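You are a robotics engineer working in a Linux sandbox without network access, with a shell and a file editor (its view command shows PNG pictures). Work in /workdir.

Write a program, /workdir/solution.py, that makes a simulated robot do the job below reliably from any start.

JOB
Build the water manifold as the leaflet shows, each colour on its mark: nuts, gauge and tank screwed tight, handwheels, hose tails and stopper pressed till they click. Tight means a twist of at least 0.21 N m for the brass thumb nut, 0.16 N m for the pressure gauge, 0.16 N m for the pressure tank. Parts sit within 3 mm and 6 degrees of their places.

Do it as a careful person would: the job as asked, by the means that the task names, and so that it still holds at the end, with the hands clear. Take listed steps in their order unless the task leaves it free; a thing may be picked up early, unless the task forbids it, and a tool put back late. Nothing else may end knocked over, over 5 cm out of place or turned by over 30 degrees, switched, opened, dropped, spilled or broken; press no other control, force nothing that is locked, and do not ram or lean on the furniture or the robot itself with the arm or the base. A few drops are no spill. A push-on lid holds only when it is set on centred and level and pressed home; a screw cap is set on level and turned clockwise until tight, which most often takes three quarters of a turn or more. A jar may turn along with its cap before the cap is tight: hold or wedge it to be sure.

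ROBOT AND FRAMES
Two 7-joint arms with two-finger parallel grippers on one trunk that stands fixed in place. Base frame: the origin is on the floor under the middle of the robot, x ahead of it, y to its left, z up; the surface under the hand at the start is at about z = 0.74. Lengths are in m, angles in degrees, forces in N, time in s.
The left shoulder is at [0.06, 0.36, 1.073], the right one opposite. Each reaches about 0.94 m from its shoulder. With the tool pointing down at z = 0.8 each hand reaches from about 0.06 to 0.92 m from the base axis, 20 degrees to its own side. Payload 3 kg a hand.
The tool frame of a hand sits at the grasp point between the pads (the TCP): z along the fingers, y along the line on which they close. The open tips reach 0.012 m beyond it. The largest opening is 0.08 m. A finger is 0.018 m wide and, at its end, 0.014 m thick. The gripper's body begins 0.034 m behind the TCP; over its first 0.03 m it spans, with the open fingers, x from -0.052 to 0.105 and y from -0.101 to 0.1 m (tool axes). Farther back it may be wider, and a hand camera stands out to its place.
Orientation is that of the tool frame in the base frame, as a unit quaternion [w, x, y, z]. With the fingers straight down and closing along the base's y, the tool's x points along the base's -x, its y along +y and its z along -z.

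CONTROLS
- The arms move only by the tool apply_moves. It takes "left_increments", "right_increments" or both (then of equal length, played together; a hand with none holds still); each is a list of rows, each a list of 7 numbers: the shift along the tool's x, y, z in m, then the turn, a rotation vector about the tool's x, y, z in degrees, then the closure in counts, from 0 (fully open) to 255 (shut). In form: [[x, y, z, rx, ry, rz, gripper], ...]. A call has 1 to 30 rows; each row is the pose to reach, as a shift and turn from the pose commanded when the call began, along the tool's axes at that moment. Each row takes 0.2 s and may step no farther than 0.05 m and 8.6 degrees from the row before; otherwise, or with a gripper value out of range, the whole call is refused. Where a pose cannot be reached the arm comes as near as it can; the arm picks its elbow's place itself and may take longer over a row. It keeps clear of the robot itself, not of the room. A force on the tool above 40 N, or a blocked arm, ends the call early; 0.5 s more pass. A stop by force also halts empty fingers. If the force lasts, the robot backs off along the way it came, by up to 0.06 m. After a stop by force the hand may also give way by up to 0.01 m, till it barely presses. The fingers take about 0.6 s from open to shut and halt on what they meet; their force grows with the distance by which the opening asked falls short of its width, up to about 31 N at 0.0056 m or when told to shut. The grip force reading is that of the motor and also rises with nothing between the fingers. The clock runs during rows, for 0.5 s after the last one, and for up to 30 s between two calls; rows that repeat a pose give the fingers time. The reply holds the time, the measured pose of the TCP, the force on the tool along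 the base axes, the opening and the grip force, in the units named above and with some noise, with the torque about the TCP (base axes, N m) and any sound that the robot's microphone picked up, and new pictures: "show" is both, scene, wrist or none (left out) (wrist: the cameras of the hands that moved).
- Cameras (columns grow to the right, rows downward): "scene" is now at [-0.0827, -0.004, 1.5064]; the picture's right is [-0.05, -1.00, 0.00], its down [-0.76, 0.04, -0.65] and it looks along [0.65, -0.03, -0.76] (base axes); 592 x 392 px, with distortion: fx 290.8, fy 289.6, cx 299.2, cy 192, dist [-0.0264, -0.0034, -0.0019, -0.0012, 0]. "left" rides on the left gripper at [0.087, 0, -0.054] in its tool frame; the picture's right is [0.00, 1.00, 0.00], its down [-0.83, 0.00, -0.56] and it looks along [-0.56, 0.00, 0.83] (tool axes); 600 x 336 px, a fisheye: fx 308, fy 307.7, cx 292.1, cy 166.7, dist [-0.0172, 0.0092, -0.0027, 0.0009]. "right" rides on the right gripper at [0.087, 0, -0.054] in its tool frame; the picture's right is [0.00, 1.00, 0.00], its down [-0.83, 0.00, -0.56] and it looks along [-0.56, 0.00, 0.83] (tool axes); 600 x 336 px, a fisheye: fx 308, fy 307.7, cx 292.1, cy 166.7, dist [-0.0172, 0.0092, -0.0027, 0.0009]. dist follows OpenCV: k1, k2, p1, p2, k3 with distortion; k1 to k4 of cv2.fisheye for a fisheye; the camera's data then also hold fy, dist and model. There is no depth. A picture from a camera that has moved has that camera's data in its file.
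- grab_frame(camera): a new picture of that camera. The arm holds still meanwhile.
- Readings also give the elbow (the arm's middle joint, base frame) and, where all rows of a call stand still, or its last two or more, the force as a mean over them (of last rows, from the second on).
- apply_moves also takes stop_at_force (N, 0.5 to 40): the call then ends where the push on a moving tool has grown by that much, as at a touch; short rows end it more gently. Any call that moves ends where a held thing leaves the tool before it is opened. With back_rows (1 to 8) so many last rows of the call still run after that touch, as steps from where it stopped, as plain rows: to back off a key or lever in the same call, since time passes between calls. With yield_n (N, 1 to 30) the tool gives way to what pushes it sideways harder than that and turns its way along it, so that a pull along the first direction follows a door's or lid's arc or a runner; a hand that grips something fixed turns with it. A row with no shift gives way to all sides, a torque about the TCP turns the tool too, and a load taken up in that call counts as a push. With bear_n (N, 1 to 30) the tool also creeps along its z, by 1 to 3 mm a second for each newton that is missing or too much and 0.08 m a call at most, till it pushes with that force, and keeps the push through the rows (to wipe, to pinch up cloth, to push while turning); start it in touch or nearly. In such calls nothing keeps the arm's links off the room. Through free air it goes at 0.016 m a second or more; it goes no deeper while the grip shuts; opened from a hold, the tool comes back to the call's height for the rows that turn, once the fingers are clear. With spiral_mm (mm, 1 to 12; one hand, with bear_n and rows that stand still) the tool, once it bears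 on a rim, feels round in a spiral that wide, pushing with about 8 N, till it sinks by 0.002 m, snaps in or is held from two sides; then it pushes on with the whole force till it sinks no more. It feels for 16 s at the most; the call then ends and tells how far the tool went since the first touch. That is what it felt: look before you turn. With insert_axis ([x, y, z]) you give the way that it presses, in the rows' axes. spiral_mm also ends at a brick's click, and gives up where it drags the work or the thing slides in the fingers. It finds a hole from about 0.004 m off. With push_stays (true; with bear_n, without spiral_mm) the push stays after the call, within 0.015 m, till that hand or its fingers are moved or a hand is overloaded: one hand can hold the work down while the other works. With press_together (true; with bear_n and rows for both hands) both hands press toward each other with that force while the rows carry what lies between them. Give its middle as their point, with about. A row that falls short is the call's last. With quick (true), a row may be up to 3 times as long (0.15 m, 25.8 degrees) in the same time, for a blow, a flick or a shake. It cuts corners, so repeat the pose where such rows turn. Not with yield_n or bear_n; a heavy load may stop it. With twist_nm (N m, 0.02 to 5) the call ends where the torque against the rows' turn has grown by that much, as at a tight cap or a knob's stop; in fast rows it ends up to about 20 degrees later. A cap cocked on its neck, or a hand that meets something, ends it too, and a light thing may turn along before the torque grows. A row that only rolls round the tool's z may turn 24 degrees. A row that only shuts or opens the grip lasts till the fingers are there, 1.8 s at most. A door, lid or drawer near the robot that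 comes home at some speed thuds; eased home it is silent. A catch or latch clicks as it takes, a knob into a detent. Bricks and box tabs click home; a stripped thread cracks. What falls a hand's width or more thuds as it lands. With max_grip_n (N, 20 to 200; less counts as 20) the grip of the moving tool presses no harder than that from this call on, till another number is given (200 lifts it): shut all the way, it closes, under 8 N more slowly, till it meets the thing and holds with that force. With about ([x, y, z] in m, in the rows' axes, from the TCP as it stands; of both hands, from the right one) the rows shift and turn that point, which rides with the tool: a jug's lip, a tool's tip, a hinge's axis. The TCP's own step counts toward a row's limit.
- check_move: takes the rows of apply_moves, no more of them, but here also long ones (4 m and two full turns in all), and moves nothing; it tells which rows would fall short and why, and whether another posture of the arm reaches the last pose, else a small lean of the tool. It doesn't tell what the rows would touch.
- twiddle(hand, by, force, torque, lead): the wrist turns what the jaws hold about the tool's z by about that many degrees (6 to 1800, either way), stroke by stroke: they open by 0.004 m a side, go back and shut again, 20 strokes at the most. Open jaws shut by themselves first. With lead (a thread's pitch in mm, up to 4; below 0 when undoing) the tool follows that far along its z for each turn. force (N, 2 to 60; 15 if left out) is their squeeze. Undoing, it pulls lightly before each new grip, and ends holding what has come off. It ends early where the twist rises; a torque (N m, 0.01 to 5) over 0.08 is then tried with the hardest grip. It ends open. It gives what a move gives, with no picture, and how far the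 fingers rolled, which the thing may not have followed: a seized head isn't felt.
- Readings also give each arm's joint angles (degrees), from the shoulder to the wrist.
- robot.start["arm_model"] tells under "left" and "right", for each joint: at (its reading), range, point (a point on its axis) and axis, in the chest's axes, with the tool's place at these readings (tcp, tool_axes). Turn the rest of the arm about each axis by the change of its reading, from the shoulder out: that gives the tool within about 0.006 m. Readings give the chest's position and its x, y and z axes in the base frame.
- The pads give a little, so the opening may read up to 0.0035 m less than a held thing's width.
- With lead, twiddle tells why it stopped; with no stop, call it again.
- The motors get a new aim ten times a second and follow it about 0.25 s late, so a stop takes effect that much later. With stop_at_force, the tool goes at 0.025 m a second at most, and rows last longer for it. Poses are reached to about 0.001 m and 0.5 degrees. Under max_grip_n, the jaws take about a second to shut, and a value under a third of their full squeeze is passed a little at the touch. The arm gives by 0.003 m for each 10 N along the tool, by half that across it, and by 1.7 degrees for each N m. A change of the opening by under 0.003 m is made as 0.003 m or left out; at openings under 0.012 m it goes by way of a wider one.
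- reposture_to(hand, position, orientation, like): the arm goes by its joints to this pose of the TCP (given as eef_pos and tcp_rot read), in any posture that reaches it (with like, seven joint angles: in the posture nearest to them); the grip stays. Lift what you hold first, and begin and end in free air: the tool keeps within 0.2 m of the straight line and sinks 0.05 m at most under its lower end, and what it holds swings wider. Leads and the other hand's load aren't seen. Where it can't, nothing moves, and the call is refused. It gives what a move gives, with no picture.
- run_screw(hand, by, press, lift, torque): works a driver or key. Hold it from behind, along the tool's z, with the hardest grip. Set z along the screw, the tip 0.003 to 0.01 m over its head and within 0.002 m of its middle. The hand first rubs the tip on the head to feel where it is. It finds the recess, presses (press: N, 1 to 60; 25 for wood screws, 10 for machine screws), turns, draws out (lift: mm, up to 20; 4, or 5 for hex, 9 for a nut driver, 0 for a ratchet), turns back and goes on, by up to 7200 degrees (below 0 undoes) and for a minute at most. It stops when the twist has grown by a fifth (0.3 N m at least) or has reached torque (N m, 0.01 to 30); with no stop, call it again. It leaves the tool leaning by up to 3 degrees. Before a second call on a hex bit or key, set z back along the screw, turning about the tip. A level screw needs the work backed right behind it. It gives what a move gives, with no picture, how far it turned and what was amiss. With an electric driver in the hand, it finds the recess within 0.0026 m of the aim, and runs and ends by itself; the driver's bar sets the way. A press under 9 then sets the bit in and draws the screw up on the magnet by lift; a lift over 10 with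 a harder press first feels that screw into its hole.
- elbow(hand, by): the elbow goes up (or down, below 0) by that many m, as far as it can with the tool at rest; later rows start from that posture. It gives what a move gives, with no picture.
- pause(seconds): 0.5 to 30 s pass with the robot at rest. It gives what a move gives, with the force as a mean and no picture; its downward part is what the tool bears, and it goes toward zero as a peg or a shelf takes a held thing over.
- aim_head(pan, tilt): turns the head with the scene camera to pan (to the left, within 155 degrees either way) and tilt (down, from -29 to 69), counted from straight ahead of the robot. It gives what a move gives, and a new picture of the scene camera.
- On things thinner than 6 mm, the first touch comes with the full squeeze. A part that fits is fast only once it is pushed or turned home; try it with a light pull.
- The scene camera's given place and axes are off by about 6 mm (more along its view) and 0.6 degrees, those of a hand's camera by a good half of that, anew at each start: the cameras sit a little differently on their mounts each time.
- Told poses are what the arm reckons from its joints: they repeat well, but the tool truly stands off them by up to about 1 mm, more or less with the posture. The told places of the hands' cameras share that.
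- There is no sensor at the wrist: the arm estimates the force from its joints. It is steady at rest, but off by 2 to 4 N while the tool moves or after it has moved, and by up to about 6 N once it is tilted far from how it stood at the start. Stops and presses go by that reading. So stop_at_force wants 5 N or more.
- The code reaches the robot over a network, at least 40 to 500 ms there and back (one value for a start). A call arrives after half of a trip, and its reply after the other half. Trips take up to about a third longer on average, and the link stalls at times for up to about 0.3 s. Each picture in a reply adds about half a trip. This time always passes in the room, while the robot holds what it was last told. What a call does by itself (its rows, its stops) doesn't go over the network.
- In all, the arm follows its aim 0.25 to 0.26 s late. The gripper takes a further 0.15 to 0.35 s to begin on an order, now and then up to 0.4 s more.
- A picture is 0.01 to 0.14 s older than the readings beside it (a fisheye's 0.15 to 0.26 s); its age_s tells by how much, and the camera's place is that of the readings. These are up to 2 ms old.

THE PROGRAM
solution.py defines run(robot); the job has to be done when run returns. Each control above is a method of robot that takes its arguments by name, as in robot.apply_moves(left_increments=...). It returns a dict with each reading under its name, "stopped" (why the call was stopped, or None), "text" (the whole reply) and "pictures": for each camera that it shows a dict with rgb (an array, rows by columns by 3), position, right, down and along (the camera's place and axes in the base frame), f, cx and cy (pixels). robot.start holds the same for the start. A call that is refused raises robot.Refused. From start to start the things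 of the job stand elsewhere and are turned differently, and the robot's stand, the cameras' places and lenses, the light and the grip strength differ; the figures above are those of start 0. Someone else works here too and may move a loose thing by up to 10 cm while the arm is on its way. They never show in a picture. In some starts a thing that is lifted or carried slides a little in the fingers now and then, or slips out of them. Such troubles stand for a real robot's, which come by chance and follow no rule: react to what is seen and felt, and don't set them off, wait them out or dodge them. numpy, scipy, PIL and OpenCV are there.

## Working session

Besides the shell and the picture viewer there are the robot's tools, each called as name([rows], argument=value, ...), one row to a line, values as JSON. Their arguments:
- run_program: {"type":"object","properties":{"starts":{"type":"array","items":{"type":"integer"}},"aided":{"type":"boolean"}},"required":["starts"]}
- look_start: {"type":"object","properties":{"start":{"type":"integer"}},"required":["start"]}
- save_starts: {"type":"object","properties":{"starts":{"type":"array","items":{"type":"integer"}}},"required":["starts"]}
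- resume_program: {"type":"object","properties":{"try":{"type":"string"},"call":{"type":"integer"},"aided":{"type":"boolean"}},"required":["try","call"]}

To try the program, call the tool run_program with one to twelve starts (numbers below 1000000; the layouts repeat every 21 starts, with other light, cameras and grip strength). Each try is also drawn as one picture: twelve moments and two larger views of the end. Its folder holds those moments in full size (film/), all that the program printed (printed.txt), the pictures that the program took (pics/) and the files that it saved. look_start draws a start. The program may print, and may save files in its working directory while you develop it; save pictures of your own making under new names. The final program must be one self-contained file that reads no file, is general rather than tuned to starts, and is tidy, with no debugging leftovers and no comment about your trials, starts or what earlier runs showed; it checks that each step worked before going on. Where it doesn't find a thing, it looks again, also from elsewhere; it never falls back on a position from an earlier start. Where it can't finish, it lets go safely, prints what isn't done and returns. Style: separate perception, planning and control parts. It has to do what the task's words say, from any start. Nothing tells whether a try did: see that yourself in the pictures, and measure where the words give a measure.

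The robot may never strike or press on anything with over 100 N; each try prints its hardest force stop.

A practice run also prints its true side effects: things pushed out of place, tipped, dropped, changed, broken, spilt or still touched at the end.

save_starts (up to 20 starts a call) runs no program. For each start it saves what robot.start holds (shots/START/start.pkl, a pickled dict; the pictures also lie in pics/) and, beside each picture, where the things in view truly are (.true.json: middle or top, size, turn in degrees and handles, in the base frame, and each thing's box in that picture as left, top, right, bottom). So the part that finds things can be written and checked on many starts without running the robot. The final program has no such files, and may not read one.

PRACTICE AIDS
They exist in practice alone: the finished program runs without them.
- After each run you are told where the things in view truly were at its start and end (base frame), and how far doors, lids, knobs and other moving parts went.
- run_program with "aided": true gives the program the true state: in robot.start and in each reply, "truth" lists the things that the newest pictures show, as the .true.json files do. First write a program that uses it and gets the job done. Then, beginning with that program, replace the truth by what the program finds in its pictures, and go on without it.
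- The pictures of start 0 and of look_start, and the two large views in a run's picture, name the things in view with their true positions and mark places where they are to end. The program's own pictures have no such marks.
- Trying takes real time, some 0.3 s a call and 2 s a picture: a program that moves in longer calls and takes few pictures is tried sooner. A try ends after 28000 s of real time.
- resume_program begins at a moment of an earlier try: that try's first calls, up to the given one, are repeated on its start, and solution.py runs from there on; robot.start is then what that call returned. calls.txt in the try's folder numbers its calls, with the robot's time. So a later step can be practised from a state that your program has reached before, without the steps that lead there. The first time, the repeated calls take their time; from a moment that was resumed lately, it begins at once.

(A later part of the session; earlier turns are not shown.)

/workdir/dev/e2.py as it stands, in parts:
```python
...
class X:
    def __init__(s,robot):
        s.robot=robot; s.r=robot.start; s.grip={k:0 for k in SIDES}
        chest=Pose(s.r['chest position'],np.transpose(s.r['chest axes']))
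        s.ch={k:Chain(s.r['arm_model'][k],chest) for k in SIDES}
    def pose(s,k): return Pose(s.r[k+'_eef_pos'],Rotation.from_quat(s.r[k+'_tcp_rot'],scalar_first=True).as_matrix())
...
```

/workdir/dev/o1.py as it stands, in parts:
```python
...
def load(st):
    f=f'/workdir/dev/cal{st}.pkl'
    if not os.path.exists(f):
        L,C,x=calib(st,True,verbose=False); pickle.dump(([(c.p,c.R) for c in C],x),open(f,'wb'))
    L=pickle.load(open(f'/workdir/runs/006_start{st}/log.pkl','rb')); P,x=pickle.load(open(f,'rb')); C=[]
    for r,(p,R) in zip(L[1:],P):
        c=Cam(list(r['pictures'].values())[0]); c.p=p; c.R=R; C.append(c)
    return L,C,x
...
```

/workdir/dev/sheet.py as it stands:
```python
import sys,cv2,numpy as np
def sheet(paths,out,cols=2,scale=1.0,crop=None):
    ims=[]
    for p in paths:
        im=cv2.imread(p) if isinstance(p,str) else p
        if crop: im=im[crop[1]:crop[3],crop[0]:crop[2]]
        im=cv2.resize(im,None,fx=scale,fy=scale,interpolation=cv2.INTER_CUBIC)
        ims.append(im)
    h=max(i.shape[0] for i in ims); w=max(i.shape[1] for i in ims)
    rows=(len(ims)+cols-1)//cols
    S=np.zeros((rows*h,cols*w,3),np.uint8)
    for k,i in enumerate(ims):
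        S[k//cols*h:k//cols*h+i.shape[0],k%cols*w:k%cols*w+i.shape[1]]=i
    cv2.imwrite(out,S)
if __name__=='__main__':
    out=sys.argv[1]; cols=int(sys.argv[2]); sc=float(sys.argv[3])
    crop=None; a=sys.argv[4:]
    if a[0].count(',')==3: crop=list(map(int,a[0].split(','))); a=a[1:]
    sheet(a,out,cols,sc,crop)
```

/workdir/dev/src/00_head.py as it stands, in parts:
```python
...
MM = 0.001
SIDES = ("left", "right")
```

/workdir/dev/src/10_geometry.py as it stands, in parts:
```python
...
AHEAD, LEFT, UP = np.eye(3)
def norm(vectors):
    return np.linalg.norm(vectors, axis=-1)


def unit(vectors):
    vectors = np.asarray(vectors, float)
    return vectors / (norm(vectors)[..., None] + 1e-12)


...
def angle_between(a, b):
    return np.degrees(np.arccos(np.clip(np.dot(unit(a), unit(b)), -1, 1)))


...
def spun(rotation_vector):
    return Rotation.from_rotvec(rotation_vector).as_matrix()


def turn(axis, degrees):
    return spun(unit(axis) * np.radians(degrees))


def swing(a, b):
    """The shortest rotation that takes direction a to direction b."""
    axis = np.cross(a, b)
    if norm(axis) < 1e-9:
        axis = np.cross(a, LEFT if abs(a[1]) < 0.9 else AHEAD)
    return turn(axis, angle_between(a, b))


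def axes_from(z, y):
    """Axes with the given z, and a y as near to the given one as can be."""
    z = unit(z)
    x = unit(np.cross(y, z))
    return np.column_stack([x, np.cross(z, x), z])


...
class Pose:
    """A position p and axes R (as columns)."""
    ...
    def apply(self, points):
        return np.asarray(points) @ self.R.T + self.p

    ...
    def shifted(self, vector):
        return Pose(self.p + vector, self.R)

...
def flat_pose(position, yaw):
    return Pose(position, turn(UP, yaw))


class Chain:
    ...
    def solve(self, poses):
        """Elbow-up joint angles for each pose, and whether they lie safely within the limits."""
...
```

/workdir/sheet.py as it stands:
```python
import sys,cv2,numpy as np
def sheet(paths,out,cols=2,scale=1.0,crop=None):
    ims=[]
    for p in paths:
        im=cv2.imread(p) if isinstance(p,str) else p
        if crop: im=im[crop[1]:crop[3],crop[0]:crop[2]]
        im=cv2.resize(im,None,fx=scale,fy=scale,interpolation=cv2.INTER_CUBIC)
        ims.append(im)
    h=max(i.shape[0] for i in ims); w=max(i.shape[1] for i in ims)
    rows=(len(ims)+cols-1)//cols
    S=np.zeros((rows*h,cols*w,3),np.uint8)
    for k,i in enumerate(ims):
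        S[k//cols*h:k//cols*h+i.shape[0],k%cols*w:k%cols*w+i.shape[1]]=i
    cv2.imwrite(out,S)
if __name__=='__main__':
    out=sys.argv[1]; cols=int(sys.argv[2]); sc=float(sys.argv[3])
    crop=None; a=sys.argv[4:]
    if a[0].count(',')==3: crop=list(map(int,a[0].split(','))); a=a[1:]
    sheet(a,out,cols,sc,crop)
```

View /workdir/v/a.png

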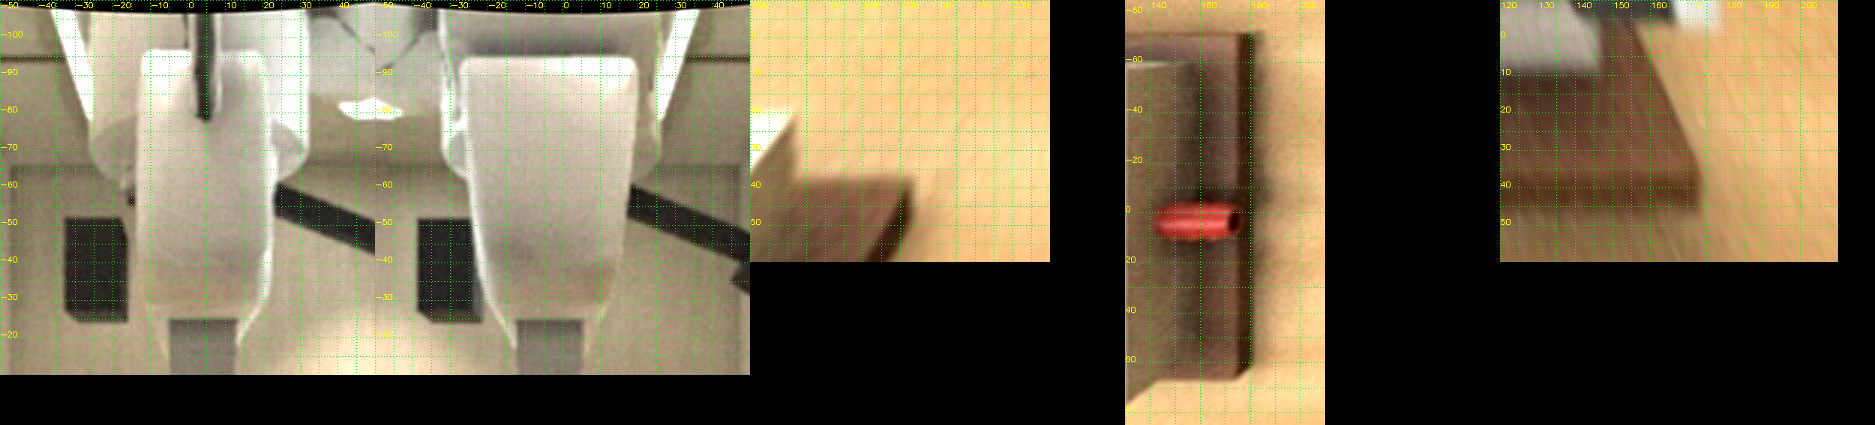

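```bash
cd /workdir/dev/src && cat > 20_shapes.py <<'E'


# ======================================================================================
# Shapes of the kit, the bench and the hand (tables in mm)
# ======================================================================================

RED, BLUE, BRASS, BLACK, PALE, GREY, WOOD, BENCH, HOLE = range(9)


@dataclass
class Solid:
    """A convex piece of one colour: the points that span it, and points all over its surface."""
    colour: int
    corners: np.ndarray
    skin: np.ndarray

    @cached_property
    def bounds(self):
        return self.corners.min(0), self.corners.max(0)


def circle(radius, height, count):
    angles = np.arange(count) * 2 * np.pi / count
    return np.column_stack([radius * np.cos(angles), radius * np.sin(angles), np.full(count, height)])


def lathe(colour, *profile, at=(0, 0)):
    """A turned piece from (height, radius) pairs."""
    edge = np.array([(profile[0][0], 0), *profile, (profile[-1][0], 0)], float)
    stations = np.vstack([np.linspace(a, b, int(norm(b - a) / 4) + 1, endpoint=False) for a, b in zip(edge, edge[1:])])
    skin = np.vstack([circle(radius, height, int(1.6 * radius) + 1) for height, radius in stations])
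    corners = np.vstack([circle(radius, height, 32) for height, radius in profile])
    return Solid(colour, (corners + [*at, 0]) * MM, (skin + [*at, 0]) * MM)


def cuboid(colour, *spans, spacing=5):
    grid = np.array(list(itertools.product(*(np.linspace(a, b, int((b - a) / spacing) + 2) for a, b in spans))))
    outside = ((grid == grid.min(0)) | (grid == grid.max(0))).any(1)
    return Solid(colour, np.array(list(itertools.product(*spans))) * MM, grid[outside] * MM)


@dataclass(eq=False)
class Kind:
    """One sort of part. Its z runs along its axis, from the foot that goes on or into the block."""
    name: str
    solids: list
    count: int = 1
    tilts: tuple = (0,)        # the ways in which it can lie, most usual first
    top_grips: tuple = ()      # (height of the TCP, width) for a hand that comes along the axis
    side_grips: tuple = ()     # (height, width) for a hand that comes from the side
    touch: float = 0.0         # height of its foot over the block where it can first meet something
    entered: float = 0.0       # height of its foot once it is on or in, before it is pressed or screwed
    seated: float = 0.0        # height of its foot in the end
    clicks: bool = False
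    turns: float = 0.0
    torque: float = 0.0

    @cached_property
    def skin(self):
        return np.vstack([solid.skin for solid in self.solids])

    @cached_property
    def length(self):
        return self.skin[:, 2].max()

    @cached_property
    def middle(self):
        return (self.skin.min(0) + self.skin.max(0)) / 2

    @cached_property
    def radius(self):
        return norm(self.skin - self.middle).max()

    @cached_property
    def colours(self):
        return sorted({solid.colour for solid in self.solids})

    @cached_property
    def installed(self):
        """What shows of it above the block."""
        solids = [solid for solid in self.solids if solid.bounds[1][2] > 1 * MM - self.seated]
        return replace(self, solids=solids)


@dataclass(eq=False)
class Body:
    kind: Kind
    pose: Pose

    @property
    def centre(self):
        return self.pose.apply(self.kind.middle)

    @property
    def tilt(self):
        return angle_between(self.pose.z, UP)

    @cached_property
    def skin(self):
        return self.pose.apply(self.kind.skin)


def cartridge(name, colour):
    return Kind(f"{name} cartridge", [
        lathe(BRASS, (0, 9.5), (2, 11.3), (24, 11.3)), lathe(colour, (24, 15), (32, 15)),
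        lathe(BRASS, (32, 6), (52, 6)), lathe(BRASS, (52, 4), (61, 4))],
        count=2, tilts=(0, 81), top_grips=((45, 12),), side_grips=((12, 22.6), (9, 22.6)),
        entered=-24 * MM, seated=-24 * MM)


def hose_tail(name, colour, count):
    return Kind(f"{name} hose tail", [
        lathe(colour, (0, 4.5), (2, 6), (24, 6)), lathe(colour, (24, 10.5), (38, 10.5)),
        lathe(colour, (38, 4.8), (62, 4.8)),
        *(lathe(colour, (foot, 6), (foot + 7, 5)) for foot in (41, 48, 55))],
        count=count, tilts=(90, 0, 180), top_grips=((51, 11.5), (55, 11.5)), side_grips=((12, 12), (24, 21), (6, 12)),
        entered=-22.7 * MM, seated=-24 * MM, clicks=True)


def handwheel(name, colour):
    return Kind(f"{name} handwheel", [
        lathe(colour, (0, 15), (2, 16.3), (12, 16.3), (14.5, 14)), lathe(PALE, (14.5, 7), (15, 7))],
        count=2, tilts=(0, 40, 90, 140, 180), top_grips=((14, 33), (17, 33)), side_grips=((7.5, 33),),
        touch=37 * MM, entered=29.3 * MM, seated=28 * MM, clicks=True)


THREAD = lathe(BRASS, (0, 4.5), (1, 5.5), (10, 5.5))
CARTRIDGES = {RED: cartridge("red", RED), BLUE: cartridge("blue", BLUE)}
HANDWHEELS = {RED: handwheel("red", RED), BLUE: handwheel("blue", BLUE)}
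STOPPER = Kind("blanking stopper", [lathe(BLACK, (0, 4.5), (2, 6), (24, 6)), lathe(BLACK, (24, 10.5), (38, 10.5))],
               tilts=(79, 0, 180), top_grips=((38, 21), (41, 21)), side_grips=((11, 12), (6, 12), (18, 21)),
               entered=-22.7 * MM, seated=-24 * MM, clicks=True)
TAILS = {RED: hose_tail("red", RED, 1), BLUE: hose_tail("blue", BLUE, 2), BLACK: STOPPER}
NUT = Kind("thumb nut", [lathe(BRASS, (0, 7), (4, 7)), lathe(BRASS, (4, 14.3), (16, 14.3))],
           count=2, tilts=(0, 40, 90, 140, 180), top_grips=((15, 29), (18, 29)), side_grips=((10, 29),),
           touch=30 * MM, entered=19.3 * MM, seated=13 * MM, turns=6.0, torque=0.21)
GAUGE = Kind("pressure gauge", [THREAD, lathe(BRASS, (10, 8.5), (28, 8.5)), lathe(BLACK, (28, 21), (49.5, 21)),
                                lathe(PALE, (49.5, 19.5), (50, 19.5))],
             tilts=(0, 65, 90, 180), top_grips=((42, 42), (47, 42)), side_grips=((16, 17), (13, 17)),
             entered=-2.5 * MM, seated=-8 * MM, turns=3.5, torque=0.16)
TANK = Kind("pressure tank", [
    THREAD, lathe(BRASS, (10, 9), (31, 9)),
    lathe(BRASS, (31, 14), (34, 21), (42, 25), (93, 25), (101, 21), (104, 14)), lathe(BLACK, (104, 3.8), (112, 3.8))],
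    tilts=(85, 0), top_grips=((85, 50), (88, 50)), side_grips=((54, 50), (50, 50), (60, 50)),
    entered=-2.5 * MM, seated=-8 * MM, turns=3.5, torque=0.16)
ROUND_PARTS = [*CARTRIDGES.values(), *TAILS.values(), *HANDWHEELS.values(), NUT, GAUGE, TANK]

PORT_XS, END_X, VALVE_ROW, TAIL_ROW = (-78, -26, 26, 78), 134, -30, 30
VALVE_MARKS, TAIL_MARKS = (BLUE, BLUE, RED, RED), (BLUE, BLUE, RED, BLACK)
PLATE = Kind("keeper plate", [cuboid(GREY, (-149, 149), (-16, 16), (0, 5)),
                              *(lathe(HOLE, (5, 8), (5.1, 8), at=(x, 0)) for x in PORT_XS),
                              *(lathe(HOLE, (5, 4), (5.1, 4), at=(x, 0)) for x in (-END_X, END_X))],
             touch=37 * MM, entered=8 * MM, seated=8 * MM)


def mark(colour, radius, x, y):
    return lathe(colour, (0, radius), (0.1, radius), at=(x, y))


# The block's origin lies on its top, amid the coloured marks.
MARKS = Kind("marks", [*(mark(colour, 17.5, x, VALVE_ROW) for x, colour in zip(PORT_XS, VALVE_MARKS)),
                       *(mark(colour, 13, x, TAIL_ROW) for x, colour in zip(PORT_XS, TAIL_MARKS)),
                       *(mark(BRASS, 10.4, x, TAIL_ROW) for x in (-END_X, END_X))])
BLOCK = Kind("block", [
    cuboid(BLACK, (-173, 173), (-72, 68), (-50, -38)), cuboid(PALE, (-158, 158), (-60, 56), (-38, 0)),
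    cuboid(BLUE, (-184, -158), (-7, 7), (-27, -13)), cuboid(RED, (158, 184), (-7, 7), (-27, -13)), *MARKS.solids,
    *(lathe(BRASS, (0, 7), (8, 7), at=(x, VALVE_ROW)) for x in (-END_X, END_X)),
    *(lathe(GREY, (8, 3), (30, 3), at=(x, VALVE_ROW)) for x in (-END_X, END_X))])
BLOCK_HEIGHT, BOARD_HEIGHT, BENCH_HEIGHT = 50 * MM, 9 * MM, 0.74

# The board's origin lies amid its top; it carries ring holders and two cradles for the plate.
BOARD = Kind("board", [cuboid(WOOD, (-420, 420), (-165, 165), (-0.1, 0), spacing=1000)])
HOLDERS = Kind("holders", [
    *(lathe(WOOD, (0, radius), (height, radius), at=(side * x, y)) for side in (-1, 1) for x, y, radius, height in (
        (250, -125, 12, 12), (325, -125, 12, 12), (250, 20, 17.5, 8), (325, 20, 17.5, 8), (270, 115, 18, 12))),
    *(cuboid(WOOD, (x - 5, x + 5), (-137, -93), (0, 10)) for x in (-104, 104))])

# The leaflet's origin lies amid its lower edge, with y up the sheet.
LEAFLET = Kind("leaflet", [cuboid(GREY, (-210, 210), (0, 300), (-1, 0), spacing=9)])
LEAFLET_SLOPE = 55


def hand_boxes(gap):
    """The hand as boxes in the tool frame: the fingers, then palm, housing, camera, stalk and wrist."""
    h = gap / 2 / MM
    finger = [((-9, 9), (h, h + 14), (-34, 12)), ((-10, 10), (h, h + 19), (-34, -6)), ((-11, 11), (h, h + 26), (-34, -16))]
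    mirrored = [(x, (-y[1], -y[0]), z) for x, y, z in finger]
    body = [((-18, 18), (-101, 101), (-60, -34)), ((-23, 23), (-102, 102), (-100, -60)), ((-27, 27), (-70, 70), (-100, -40)),
            ((-53, -25), (-20, 20), (-82, -38)), ((70, 118), (-20, 20), (-85, -41)), ((25, 75), (-12, 12), (-100, -60)),
            ((-60, 60), (-60, 60), (-290, -100))]
    return np.array(finger + mirrored + body) * MM


FINGER_BOXES = 6


def box_corners(boxes):
    return np.array([list(itertools.product(*box)) for box in boxes])
E
cat > 30_views.py <<'E'


# ======================================================================================
# Perception: pictures, colours and the fitting of shapes
# ======================================================================================

def sample(image, pixels):
    """The image at (column, row) positions, given in an array of rows and columns; zero outside it."""
    return cv2.remap(image, pixels.astype(np.float32), None, cv2.INTER_LINEAR)


def fill(canvas, pixels, value):
    hull = cv2.convexHull(np.clip(pixels * 16, -1e6, 1e6).astype(np.int32))
    cv2.fillConvexPoly(canvas, hull, value, shift=4)


def chroma(rgb):
    """Redness and yellowness, which hardly change with light and shade."""
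    return -np.diff(np.log(rgb + 4.0), axis=-1)


@dataclass
class Palette:
    """How one camera shows white, and how strong its colours are."""
    white: np.ndarray = field(default_factory=lambda: np.array([200.0, 190, 175]))
    strength: float = 1.0

    def odds(self, rgb):
        """For each colour, from -1 (surely not) to 1 (surely)."""
        smooth = cv2.GaussianBlur(rgb.astype(np.float32), (0, 0), 0.7)
        redness, yellowness = np.moveaxis((chroma(smooth) - chroma(self.white)) / self.strength, -1, 0).astype(np.float32)
        light = smooth.sum(-1) / np.float32(self.white.sum())
        red = expit((redness - 0.55 - 0.25 * np.maximum(yellowness - 0.3, 0)) / 0.05)
        blue = expit((-0.2 - yellowness) / 0.04)
        brass = expit((yellowness - 0.86) / 0.06) * (1 - red)
        grey = expit((0.2 - yellowness) / 0.04) * expit((0.22 - redness) / 0.04) * (1 - blue)
        dark = expit((0.45 - light) / 0.05)
        rest = np.clip(1 - red - blue - brass - grey, 0, 1)
        wood = expit((redness - 0.45 * yellowness + 0.0) / 0.025)
        chances = [red, blue, brass, grey * dark, grey * (1 - dark), grey, rest * wood, rest * (1 - wood), 1 - grey]
        return 2 * np.stack(chances, -1) - 1


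class View:
    """A picture of a wrist camera, with the state of its arm."""

    def __init__(self, picture, side, joints, tool, gap):
        self.rgb, self.side, self.joints, self.told_tool, self.gap = picture["rgb"], side, joints, tool, gap
        self.focal, self.middle = np.array([picture["f"], picture["fy"]]), np.array([picture["cx"], picture["cy"]])
        self.distortion = np.r_[picture["dist"][::-1], 1]
        self.told = Pose(picture["position"], axes_from(picture["along"], picture["down"]))
        self.pose, self.tool, self.palette = self.told, tool, Palette()

    def calibrate(self, calibration):
        deflection = calibration.deflection(self.joints)
        self.pose, self.tool = deflection @ self.told @ calibration.mount, deflection @ self.told_tool
        if self.palette is not calibration.palette:
            self.palette = calibration.palette
            self.__dict__.pop("odds", None)
        return self

    def project(self, points):
        local = self.pose.local(points)
        off_axis = norm(local[..., :2])[..., None] + 1e-12
        angle = np.minimum(np.arctan2(off_axis, local[..., 2:]), 1.6)
        return self.middle + self.focal * angle * np.polyval(self.distortion, angle ** 2) * local[..., :2] / off_axis

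    @cached_property
    def open(self):
        """1 where the picture shows the scene, 0 at its rim and on the fingers."""
        rows, columns = np.indices(self.rgb.shape[:2])
        mask = (np.hypot(columns - self.middle[0], rows - self.middle[1]) < 1.02 * self.focal[0]).astype(np.uint8)
        for corners in box_corners(hand_boxes(self.gap)[:FINGER_BOXES]):
            fill(mask, self.project(self.tool.apply(corners)), 0)
        return cv2.erode(mask, np.ones((5, 5), np.uint8), borderValue=0).astype(np.float32)

    @cached_property
    def odds(self):
        return self.palette.odds(self.rgb) * self.open[..., None]

    def shows(self, points):
        return sample(self.open, self.project(np.reshape(points, (1, -1, 3))))[0] > 0.5

    def steepness(self, point):
        return angle_between(self.pose.p - point, UP)


class Lens:
    """An ideal camera at `eye` that is aimed at `target`; its picture is in metres at the target."""

    def __init__(self, eye, target):
        self.eye, self.target, self.distance = eye, target, norm(target - eye)
        self.pose = Pose(eye, swing(UP, target - eye))

    def project(self, points):
        local = self.pose.local(points)
        return self.distance * local[..., :2] / np.maximum(local[..., 2:], 0.05 * self.distance)

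    def back_to_front(self, body):
        eye = body.pose.local(self.eye)
        level = [abs(np.clip(eye[2], solid.bounds[0][2], solid.bounds[1][2]) - eye[2]) for solid in body.kind.solids]
        return [body.kind.solids[i] for i in np.argsort(level, kind="stable")[::-1]]

    def neighbours(self, bodies, radius):
        """The solids of other bodies near the target in the picture, and whether each may hide it."""
        for body in bodies:
            eye, target = body.pose.local(self.eye), body.pose.local(self.target)
            depth = self.pose.local(body.centre)[2]
            if depth > body.kind.radius and norm(self.project(body.centre)) > radius + 2 * body.kind.radius * self.distance / depth:
                continue
            for solid in body.kind.solids:
                nearest = np.clip(target, *solid.bounds)
                in_front = np.dot(target - nearest, eye - nearest) < 0
                yield solid.colour, self.project(body.pose.apply(solid.corners)), in_front


def hull_of(flat):
    """Indices of the convex hull of flat points, and the outward normal of the edge after each."""
    ring = cv2.convexHull((flat / MM).astype(np.float32), returnPoints=False)[:, 0]
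    edges = unit(flat[np.roll(ring, -1)] - flat[ring])
    return ring, edges[:, ::-1] * [1, -1]


def outside_by(flat, points):
    """How far each point lies outside the convex hull of the flat points (negative inside)."""
    ring, normals = hull_of(flat)
    return (points @ normals.T - (flat[ring] * normals).sum(1)).max(1)


def outline(body, eye, others=(), spacing=1.5 * MM):
    """Points on the body's visible colour borders, with their tangents and the colour within."""
    lens = Lens(eye, body.centre)
    spacing = max(spacing, body.kind.radius / 60)
    solids = lens.back_to_front(body)
    corners = [body.pose.apply(solid.corners) for solid in solids]
    flats = [lens.project(points) for points in corners]
    screens = [flat for _, flat, in_front in lens.neighbours(others, body.kind.radius) if in_front]
    found = []
    for i, solid in enumerate(solids):
        ring, normals = hull_of(flats[i])
        start, step = corners[i][ring], corners[i][np.roll(ring, -1)] - corners[i][ring]
        lengths = norm(step) * norm(np.cross(unit(step), unit(start - eye))) + 1e-9
        along = np.arange(spacing / 2, lengths.sum(), spacing)
        edge = np.searchsorted(np.cumsum(lengths), along)
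        points = start[edge] + step[edge] * (1 - (np.cumsum(lengths)[edge] - along) / lengths[edge])[:, None]
        flat, keep = lens.project(points), np.ones(len(points), bool)
        for behind, solid_behind in zip(flats[:i], solids):
            covered = outside_by(behind, flat + 0.5 * MM * normals[edge]) < 0
            keep[covered] = solid_behind.colour != solid.colour
        for screen in flats[i + 1:] + screens:
            keep &= outside_by(screen, flat) > 0.5 * MM
        found.append((points[keep], unit(step[edge])[keep], np.full(keep.sum(), solid.colour)))
    return [np.concatenate(column) for column in zip(*found)]


@dataclass
class Borders:
    """Points of a body's outline, and where a view shows each: `offsets` pixels out along `normals`."""
    view: View
    points: np.ndarray
    normals: np.ndarray
    offsets: np.ndarray
    weights: np.ndarray


def find_borders(view, body, reach, others=()):
    """Looks up to `reach` pixels to each side of the outline: by colour, and over a short reach by sharpness."""
    points, tangents, colours = outline(body, view.pose.p, others)
    pixels = view.project(points)
    normals = unit(view.project(points + 0.1 * MM * tangents) - pixels)[:, ::-1] * [1, -1]
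    span = 6
    steps = np.arange(-2 * reach - span, 2 * reach + span + 1) / 2
    lines = pixels[:, None] + steps[:, None] * normals[:, None]
    if not len(points):
        return Borders(view, points, normals, np.zeros(0), np.zeros(0))
    odds = sample(view.odds, lines)[np.arange(len(points)), :, colours]
    total = np.pad(np.cumsum(odds, 1), ((0, 0), (1, 0)))
    index = np.arange(span, len(steps) - span)
    contrast = (total[:, index] - total[:, index - span] - total[:, index + span + 1] + total[:, index + 1]) / (2 * span)
    merit = contrast * (1 - 0.3 * (steps[index] / reach) ** 2)
    if reach <= 2:
        shades = sample(view.rgb.astype(np.float32), lines)
        merit = norm(shades[:, index + 1] + shades[:, index + 2] - shades[:, index - 1] - shades[:, index - 2])
        contrast = np.maximum(contrast, np.where((colours == BLACK)[:, None], merit / 400, 0))
    best = np.clip(merit.argmax(1), 1, len(index) - 2)
    before, peak, after = (merit[np.arange(len(points)), best + k] for k in (-1, 0, 1))
    offsets = steps[index][best] + 0.25 * np.clip((after - before) / np.maximum(2 * peak - before - after, 1e-6), -1, 1)
    weights = np.clip(2.5 * contrast[np.arange(len(points)), best] - 0.25, 0, 1) * (peak >= np.maximum(before, after))
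    shown = sample(view.open, lines[:, [span - 2, len(steps) // 2, 1 - span]]).min(1) > 0.9
    return Borders(view, points[shown], normals[shown], offsets[shown], weights[shown])


@dataclass
class Fit:
    body: Body
    agreement: float   # the share of the outline that lies on a border in the pictures
    support: int       # the number of outline points that do


FREE = (0.05, 0.05, 0.05, 60, 60, 60)
FLAT = (0.05, 0.05, 1e-5, 0.01, 0.01, 30)


def fit_pose(body, views, reaches=(6, 4, 3, 2, 2), leeway=FREE, axes=np.eye(3), others=()):
    """Moves the body until its outline meets the views; `leeway` limits shifts and turns along `axes`."""
    stiffness = np.diag(1 / np.r_[leeway[:3], np.radians(leeway[3:])]) @ np.kron(np.eye(2), axes.T)
    start, moved = body, np.zeros(6)
    for reach in reaches:
        borders = [find_borders(view, body, reach, others) for view in views]
        slopes = []
        for b in borders:
            pixels = b.view.project(b.points)
            push = np.stack([((b.view.project(b.points + 0.1 * MM * d) - pixels) * b.normals).sum(1) for d in np.eye(3)], 1) / (0.1 * MM)
            slopes.append(np.hstack([push, np.cross(b.points - body.centre, push)]))
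        slopes, offsets, weights = np.vstack(slopes), *(np.concatenate(c) for c in zip(*((b.offsets, b.weights) for b in borders)))
        step = np.zeros(6)
        for _ in range(4):
            trust = weights / (1 + ((offsets - slopes @ step) / (0.4 * reach)) ** 2)
            step = np.linalg.solve(slopes.T @ (trust[:, None] * slopes) + stiffness.T @ stiffness,
                                   slopes.T @ (trust * offsets) - stiffness.T @ stiffness @ moved)
        moved += step
        body = Body(body.kind, start.pose.turned(spun(moved[3:]), start.centre).shifted(moved[:3]))
    good = (weights > 0.3) & (np.abs(offsets - slopes @ step) < 1.0)
    return Fit(body, good.mean() if len(good) else 0.0, int(good.sum()))


class Chip:
    """An undistorted cut-out of a view round a point, without what other bodies hide or account for."""

    def __init__(self, view, centre, radius, others, cell=1.5 * MM):
        self.lens, self.cell, self.half = Lens(view.pose.p, centre), cell, int(radius / cell)
        span = np.arange(-self.half, self.half + 1) * cell
        grid = np.stack([*np.meshgrid(span, span), np.full((len(span),) * 2, self.lens.distance)], -1)
        self.odds = sample(view.odds, view.project(self.lens.pose.apply(grid)))
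        for colour, flat, in_front in self.lens.neighbours(others, 1.5 * radius):
            mask = np.zeros(self.odds.shape[:2], np.uint8)
            fill(mask, self.half + flat / cell, 1)
            mask = cv2.dilate(mask, np.ones((3, 3), np.uint8)) > 0
            for channel in range(HOLE + 1) if in_front else (BLACK, PALE, GREY) if colour in (PALE, GREY) else (colour,):
                self.odds[mask, channel] = 0 if in_front else np.minimum(self.odds[mask, channel], 0)

    def project(self, points):
        return self.half + self.lens.project(points) / self.cell

    def paint(self, body):
        canvas = np.full(self.odds.shape[:2], 255, np.uint8)
        for solid in self.lens.back_to_front(body):
            fill(canvas, self.project(body.pose.apply(solid.corners)), solid.colour)
        return canvas

    def evidence(self, body):
        """The colour odds summed over the body's picture, and the area of it that shows, in square mm."""
        canvas = self.paint(body)
        rows, columns = np.nonzero(canvas != 255)
        odds = self.odds[rows, columns]
        area = (self.cell / MM) ** 2
        return area * np.array([odds[np.arange(len(rows)), canvas[rows, columns]].sum(), np.count_nonzero(odds[:, HOLE])])

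    def evidence_when_shifted(self, body, shifts):
        canvas = self.paint(body)
        left, top, width, height = cv2.boundingRect((canvas != 255).astype(np.uint8))
        cut = canvas[top:top + height, left:left + width]
        response = sum(cv2.matchTemplate(np.ascontiguousarray(self.odds[..., colour]), (cut == colour).astype(np.float32), cv2.TM_CCORR)
                       for colour in body.kind.colours)
        places = self.project(body.centre + shifts) - self.project(body.centre) + [left, top]
        return (self.cell / MM) ** 2 * sample(response, places[None])[0]


class FloorPlan:
    """The colour odds on a level plane, from the views that look most steeply on each spot."""

    def __init__(self, views, height, middle, half_size, cell=3 * MM):
        self.cell = cell
        self.corner = np.r_[np.subtract(middle[:2], half_size), height]
        rows, columns = np.indices((2 * np.array(half_size)[::-1] / cell).astype(int))
        self.points = self.corner + np.stack([columns, rows, 0 * rows], -1) * cell
        total, weight = 0, 1e-9
        for view in views:
            pixels = view.project(self.points)
            steep = (unit(view.pose.p - self.points)[..., 2:] ** 10).astype(np.float32)
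            total = total + steep * sample(view.odds, pixels)
            weight = weight + steep * sample(view.open, pixels)[..., None]
        self.odds = (total / weight).astype(np.float32)

    def match(self, patches, yaws):
        """Where a flat pattern of (colour, weight, corners) fits best: its pose, and its mean odds."""
        best = (-np.inf, None)
        for yaw in yaws:
            turned = [(corners @ turn(UP, yaw).T)[:, :2] / self.cell for _, _, corners in patches]
            low, high = np.floor(np.vstack(turned).min(0)), np.ceil(np.vstack(turned).max(0))
            templates = {colour: np.zeros((high - low + 1).astype(int)[::-1], np.float32) for colour, _, _ in patches}
            for (colour, weight, _), flat in zip(patches, turned):
                fill(templates[colour], flat - low, weight)
            response = sum(cv2.matchTemplate(np.ascontiguousarray(self.odds[..., colour]), template, cv2.TM_CCORR)
                           for colour, template in templates.items())
            _, peak, _, place = cv2.minMaxLoc(response / sum(np.abs(t).sum() for t in templates.values()))
            if peak > best[0]:
                best = (peak, flat_pose(self.corner + np.r_[place - low, 0] * self.cell, yaw))
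        return best[1], best[0]
E
cat > /workdir/dev/lib.py <<'E'
import glob,pickle,time,sys,os
for f in sorted(glob.glob('/workdir/dev/src/*.py')): exec(compile(open(f).read(),f,'exec'))
sys.path.insert(0,'/workdir')
from sheet import sheet
STARTS=(0,1,3,4,5,6,7,9,10,13,15,16)
def told(r,s): return Pose(r[s+'_eef_pos'],Rotation.from_quat(r[s+'_tcp_rot'],scalar_first=True).as_matrix())
def mkview(r,s): return View(r['pictures'][s],s,np.radians(r[s+'_joint angles']),told(r,s),r[s+'_finger_gap'])
def dataset(st,run='006'):
    L=pickle.load(open(f'/workdir/runs/{run}_start{st}/log.pkl','rb'))
    return L,[mkview(r,s) for r in L[1:] for s in r.get('pictures',{})]
def draw(view,bodies,gain=1.0,scale=1,colour=(0,255,0)):
    im=cv2.resize(np.clip(view.rgb[:,:,::-1]*float(gain),0,255).astype(np.uint8),None,fx=scale,fy=scale,interpolation=cv2.INTER_CUBIC)
    for b in bodies:
        if view.pose.local(b.centre)[2]<0.02: continue
        for u,v in (view.project(outline(b,view.pose.p,spacing=0.0015)[0])+0.5)*scale-0.5:
            if 0<=u<im.shape[1]-1 and 0<=v<im.shape[0]-1: im[int(round(v)),int(round(u))]=colour
    return im
COL=np.array([[0,0,255],[255,0,0],[0,255,255],[0,0,0],[255,255,255],[0,0,0],[80,130,190],[40,110,60],[0,0,0]],float)
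def classes(odds):
    p=(odds+1)/2; p[...,GREY]=0; p[...,HOLE]=0
    return np.clip(p@COL*(np.abs(odds).sum(-1,keepdims=True)>0)+128*(np.abs(odds).sum(-1,keepdims=True)==0),0,255).astype(np.uint8)
E
cat > /workdir/dev/t_col.py <<'E'
exec(open('/workdir/dev/lib.py').read())
np.set_printoptions(precision=2,suppress=True,linewidth=200)
for st in STARTS:
    L,V=dataset(st); P,x=pickle.load(open(f'/workdir/dev/cal{st}.pkl','rb'))
    for v,(p,R) in zip(V,P): v.pose=Pose(p,R)
    B=flat_pose(x[12:15],np.degrees(x[15])); t=[t for t in L[0]['truth'] if 'plate' in t['name']][0]; Q=flat_pose([*t['centre'][:2],0.749],t['yaw'])
    for side in SIDES:
        def col(pts):
            c=np.vstack([sample(v.rgb,v.project(pts[None]))[0][v.shows(pts)] for v in V if v.side==side and v.steepness(pts.mean(0))<50]); return c.astype(float)
        w=col(B.apply([[x*MM,0.003,0] for x in range(-140,141,10)])); W=np.median(w,0)
        ring=lambda xs: B.apply(np.vstack([circle(0.0148,0,16)+[x*MM,-0.03,0] for x in xs]))
        ch=lambda c: np.median(chroma(c),0)-chroma(W)
        r,b=ch(col(ring((26,78)))),ch(col(ring((-26,-78))))
        sg=-1 if side=='left' else 1
        wd=col(Q.apply([[sg*x*MM,y*MM,0] for x in range(190,400,10) for y in range(-30,260,10)])); bn=col(Q.apply([[sg*x*MM,y*MM,-0.009] for x in range(440,560,10) for y in range(-30,300,10)]))
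        sd=lambda c: np.percentile(chroma(c),84,axis=0)-np.median(chroma(c),0)
        print(st,side[0],W,'red',r,'blue',b,'wood',ch(wd),sd(wd),'bench',ch(bn),sd(bn),'L',(np.median(wd.sum(1))/W.sum()).round(2),(np.median(bn.sum(1))/W.sum()).round(2))
E
cd /workdir && python3 dev/t_col.py
```

```text
0 l [195.5 176.5 155. ] red [0.98 0.09] blue [-0.39 -0.56] wood [0.14 0.27] [0.06 0.04] bench [0.11 0.37] [0.01 0.03] L 0.81 0.71
0 r [214. 198. 177.] red [0.91 0.05] blue [-0.36 -0.54] wood [0.16 0.28] [0.03 0.05] bench [0.15 0.48] [0.02 0.05] L 0.52 0.25
1 l [198. 186. 173.] red [1.03 0.06] blue [-0.43 -0.59] wood [0.15 0.24] [0.03 0.04] bench [0.13 0.36] [0.01 0.03] L 0.82 0.73
1 r [216. 211. 202.] red [0.93 0.05] blue [-0.36 -0.52] wood [0.15 0.27] [0.03 0.04] bench [0.15 0.44] [0.01 0.03] L 0.53 0.28
3 l [160. 143. 119.] red [1.08 0.1 ] blue [-0.45 -0.62] wood [0.16 0.25] [0.03 0.03] bench [0.13 0.34] [0.01 0.04] L 0.75 0.62
3 r [169. 150. 125.] red [1.03 0.09] blue [-0.43 -0.59] wood [0.16 0.28] [0.02 0.04] bench [0.15 0.48] [0.01 0.04] L 0.59 0.34
4 l [222. 200. 177.] red [1.02 0.12] blue [-0.36 -0.51] wood [0.14 0.24] [0.05 0.05] bench [0.1  0.34] [0.01 0.04] L 0.78 0.7
4 r [247.  243.5 229.5] red [1.01 0.15] blue [-0.3  -0.44] wood [0.22 0.34] [0.03 0.05] bench [0.26 0.55] [0.02 0.06] L 0.64 0.39
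5 l [234.  214.  197.5] red [1.15 0.12] blue [-0.45 -0.56] wood [0.14 0.23] [0.05 0.06] bench [0.1  0.35] [0.01 0.03] L 0.72 0.66
5 r [249. 230. 205.] red [1.01 0.07] blue [-0.37 -0.52] wood [0.19 0.31] [0.03 0.06] bench [0.19 0.47] [0.03 0.05] L 0.64 0.29
6 l [204. 189. 173.] red [0.88 0.05] blue [-0.44 -0.57] wood [0.13 0.23] [0.06 0.05] bench [0.11 0.34] [0.01 0.04] L 0.79 0.7
6 r [246.  230.5 220.5] red [0.72 0.04] blue [-0.34 -0.51] wood [0.17 0.28] [0.03 0.05] bench [0.19 0.48] [0.01 0.03] L 0.58 0.28
7 l [203.  196.5 184.5] red [0.95 0.06] blue [-0.37 -0.55] wood [0.14 0.25] [0.04 0.03] bench [0.11 0.35] [0.01 0.03] L 0.79 0.69
7 r [232.5 218.  197.5] red [0.96 0.05] blue [-0.38 -0.55] wood [0.16 0.27] [0.03 0.04] bench [0.16 0.45] [0.01 0.04] L 0.56 0.27
9 l [213. 193. 170.] red [0.94 0.06] blue [-0.39 -0.55] wood [0.12 0.24] [0.05 0.03] bench [0.09 0.34] [0.02 0.03] L 0.8 0.71
9 r [228. 212. 187.] red [0.89 0.05] blue [-0.31 -0.52] wood [0.16 0.28] [0.03 0.04] bench [0.17 0.46] [0.01 0.04] L 0.55 0.26
10 l [166. 167. 163.] red [1.01 0.07] blue [-0.44 -0.56] wood [0.14 0.25] [0.04 0.04] bench [0.11 0.37] [0.01 0.04] L 0.83 0.78
10 r [221.  218.  209.5] red [0.99 0.04] blue [-0.4  -0.54] wood [0.16 0.27] [0.03 0.04] bench [0.16 0.44] [0.01 0.04] L 0.57 0.28
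13 l [186.5 168.  147.5] red [0.92 0.04] blue [-0.46 -0.6 ] wood [0.14 0.24] [0.04 0.03] bench [0.12 0.34] [0.01 0.03] L 0.78 0.64
13 r [192.  179.  163.5] red [0.84 0.03] blue [-0.45 -0.6 ] wood [0.17 0.28] [0.05 0.09] bench [0.16 0.47] [0.01 0.03] L 0.5 0.27
15 l [141. 123. 106.] red [1.06 0.1 ] blue [-0.41 -0.58] wood [0.14 0.27] [0.04 0.04] bench [0.13 0.37] [0.01 0.04] L 0.78 0.64
15 r [213. 186. 165.] red [0.95 0.06] blue [-0.38 -0.56] wood [0.16 0.28] [0.04 0.06] bench [0.15 0.46] [0.01 0.03] L 0.53 0.31
16 l [186. 172. 155.] red [1.02 0.07] blue [-0.4  -0.58] wood [0.16 0.26] [0.04 0.03] bench [0.14 0.37] [0.01 0.03] L 0.8 0.71
16 r [184. 174. 162.] red [0.96 0.05] blue [-0.35 -0.55] wood [0.16 0.27] [0.03 0.04] bench [0.15 0.45] [0.01 0.03] L 0.56 0.31
```

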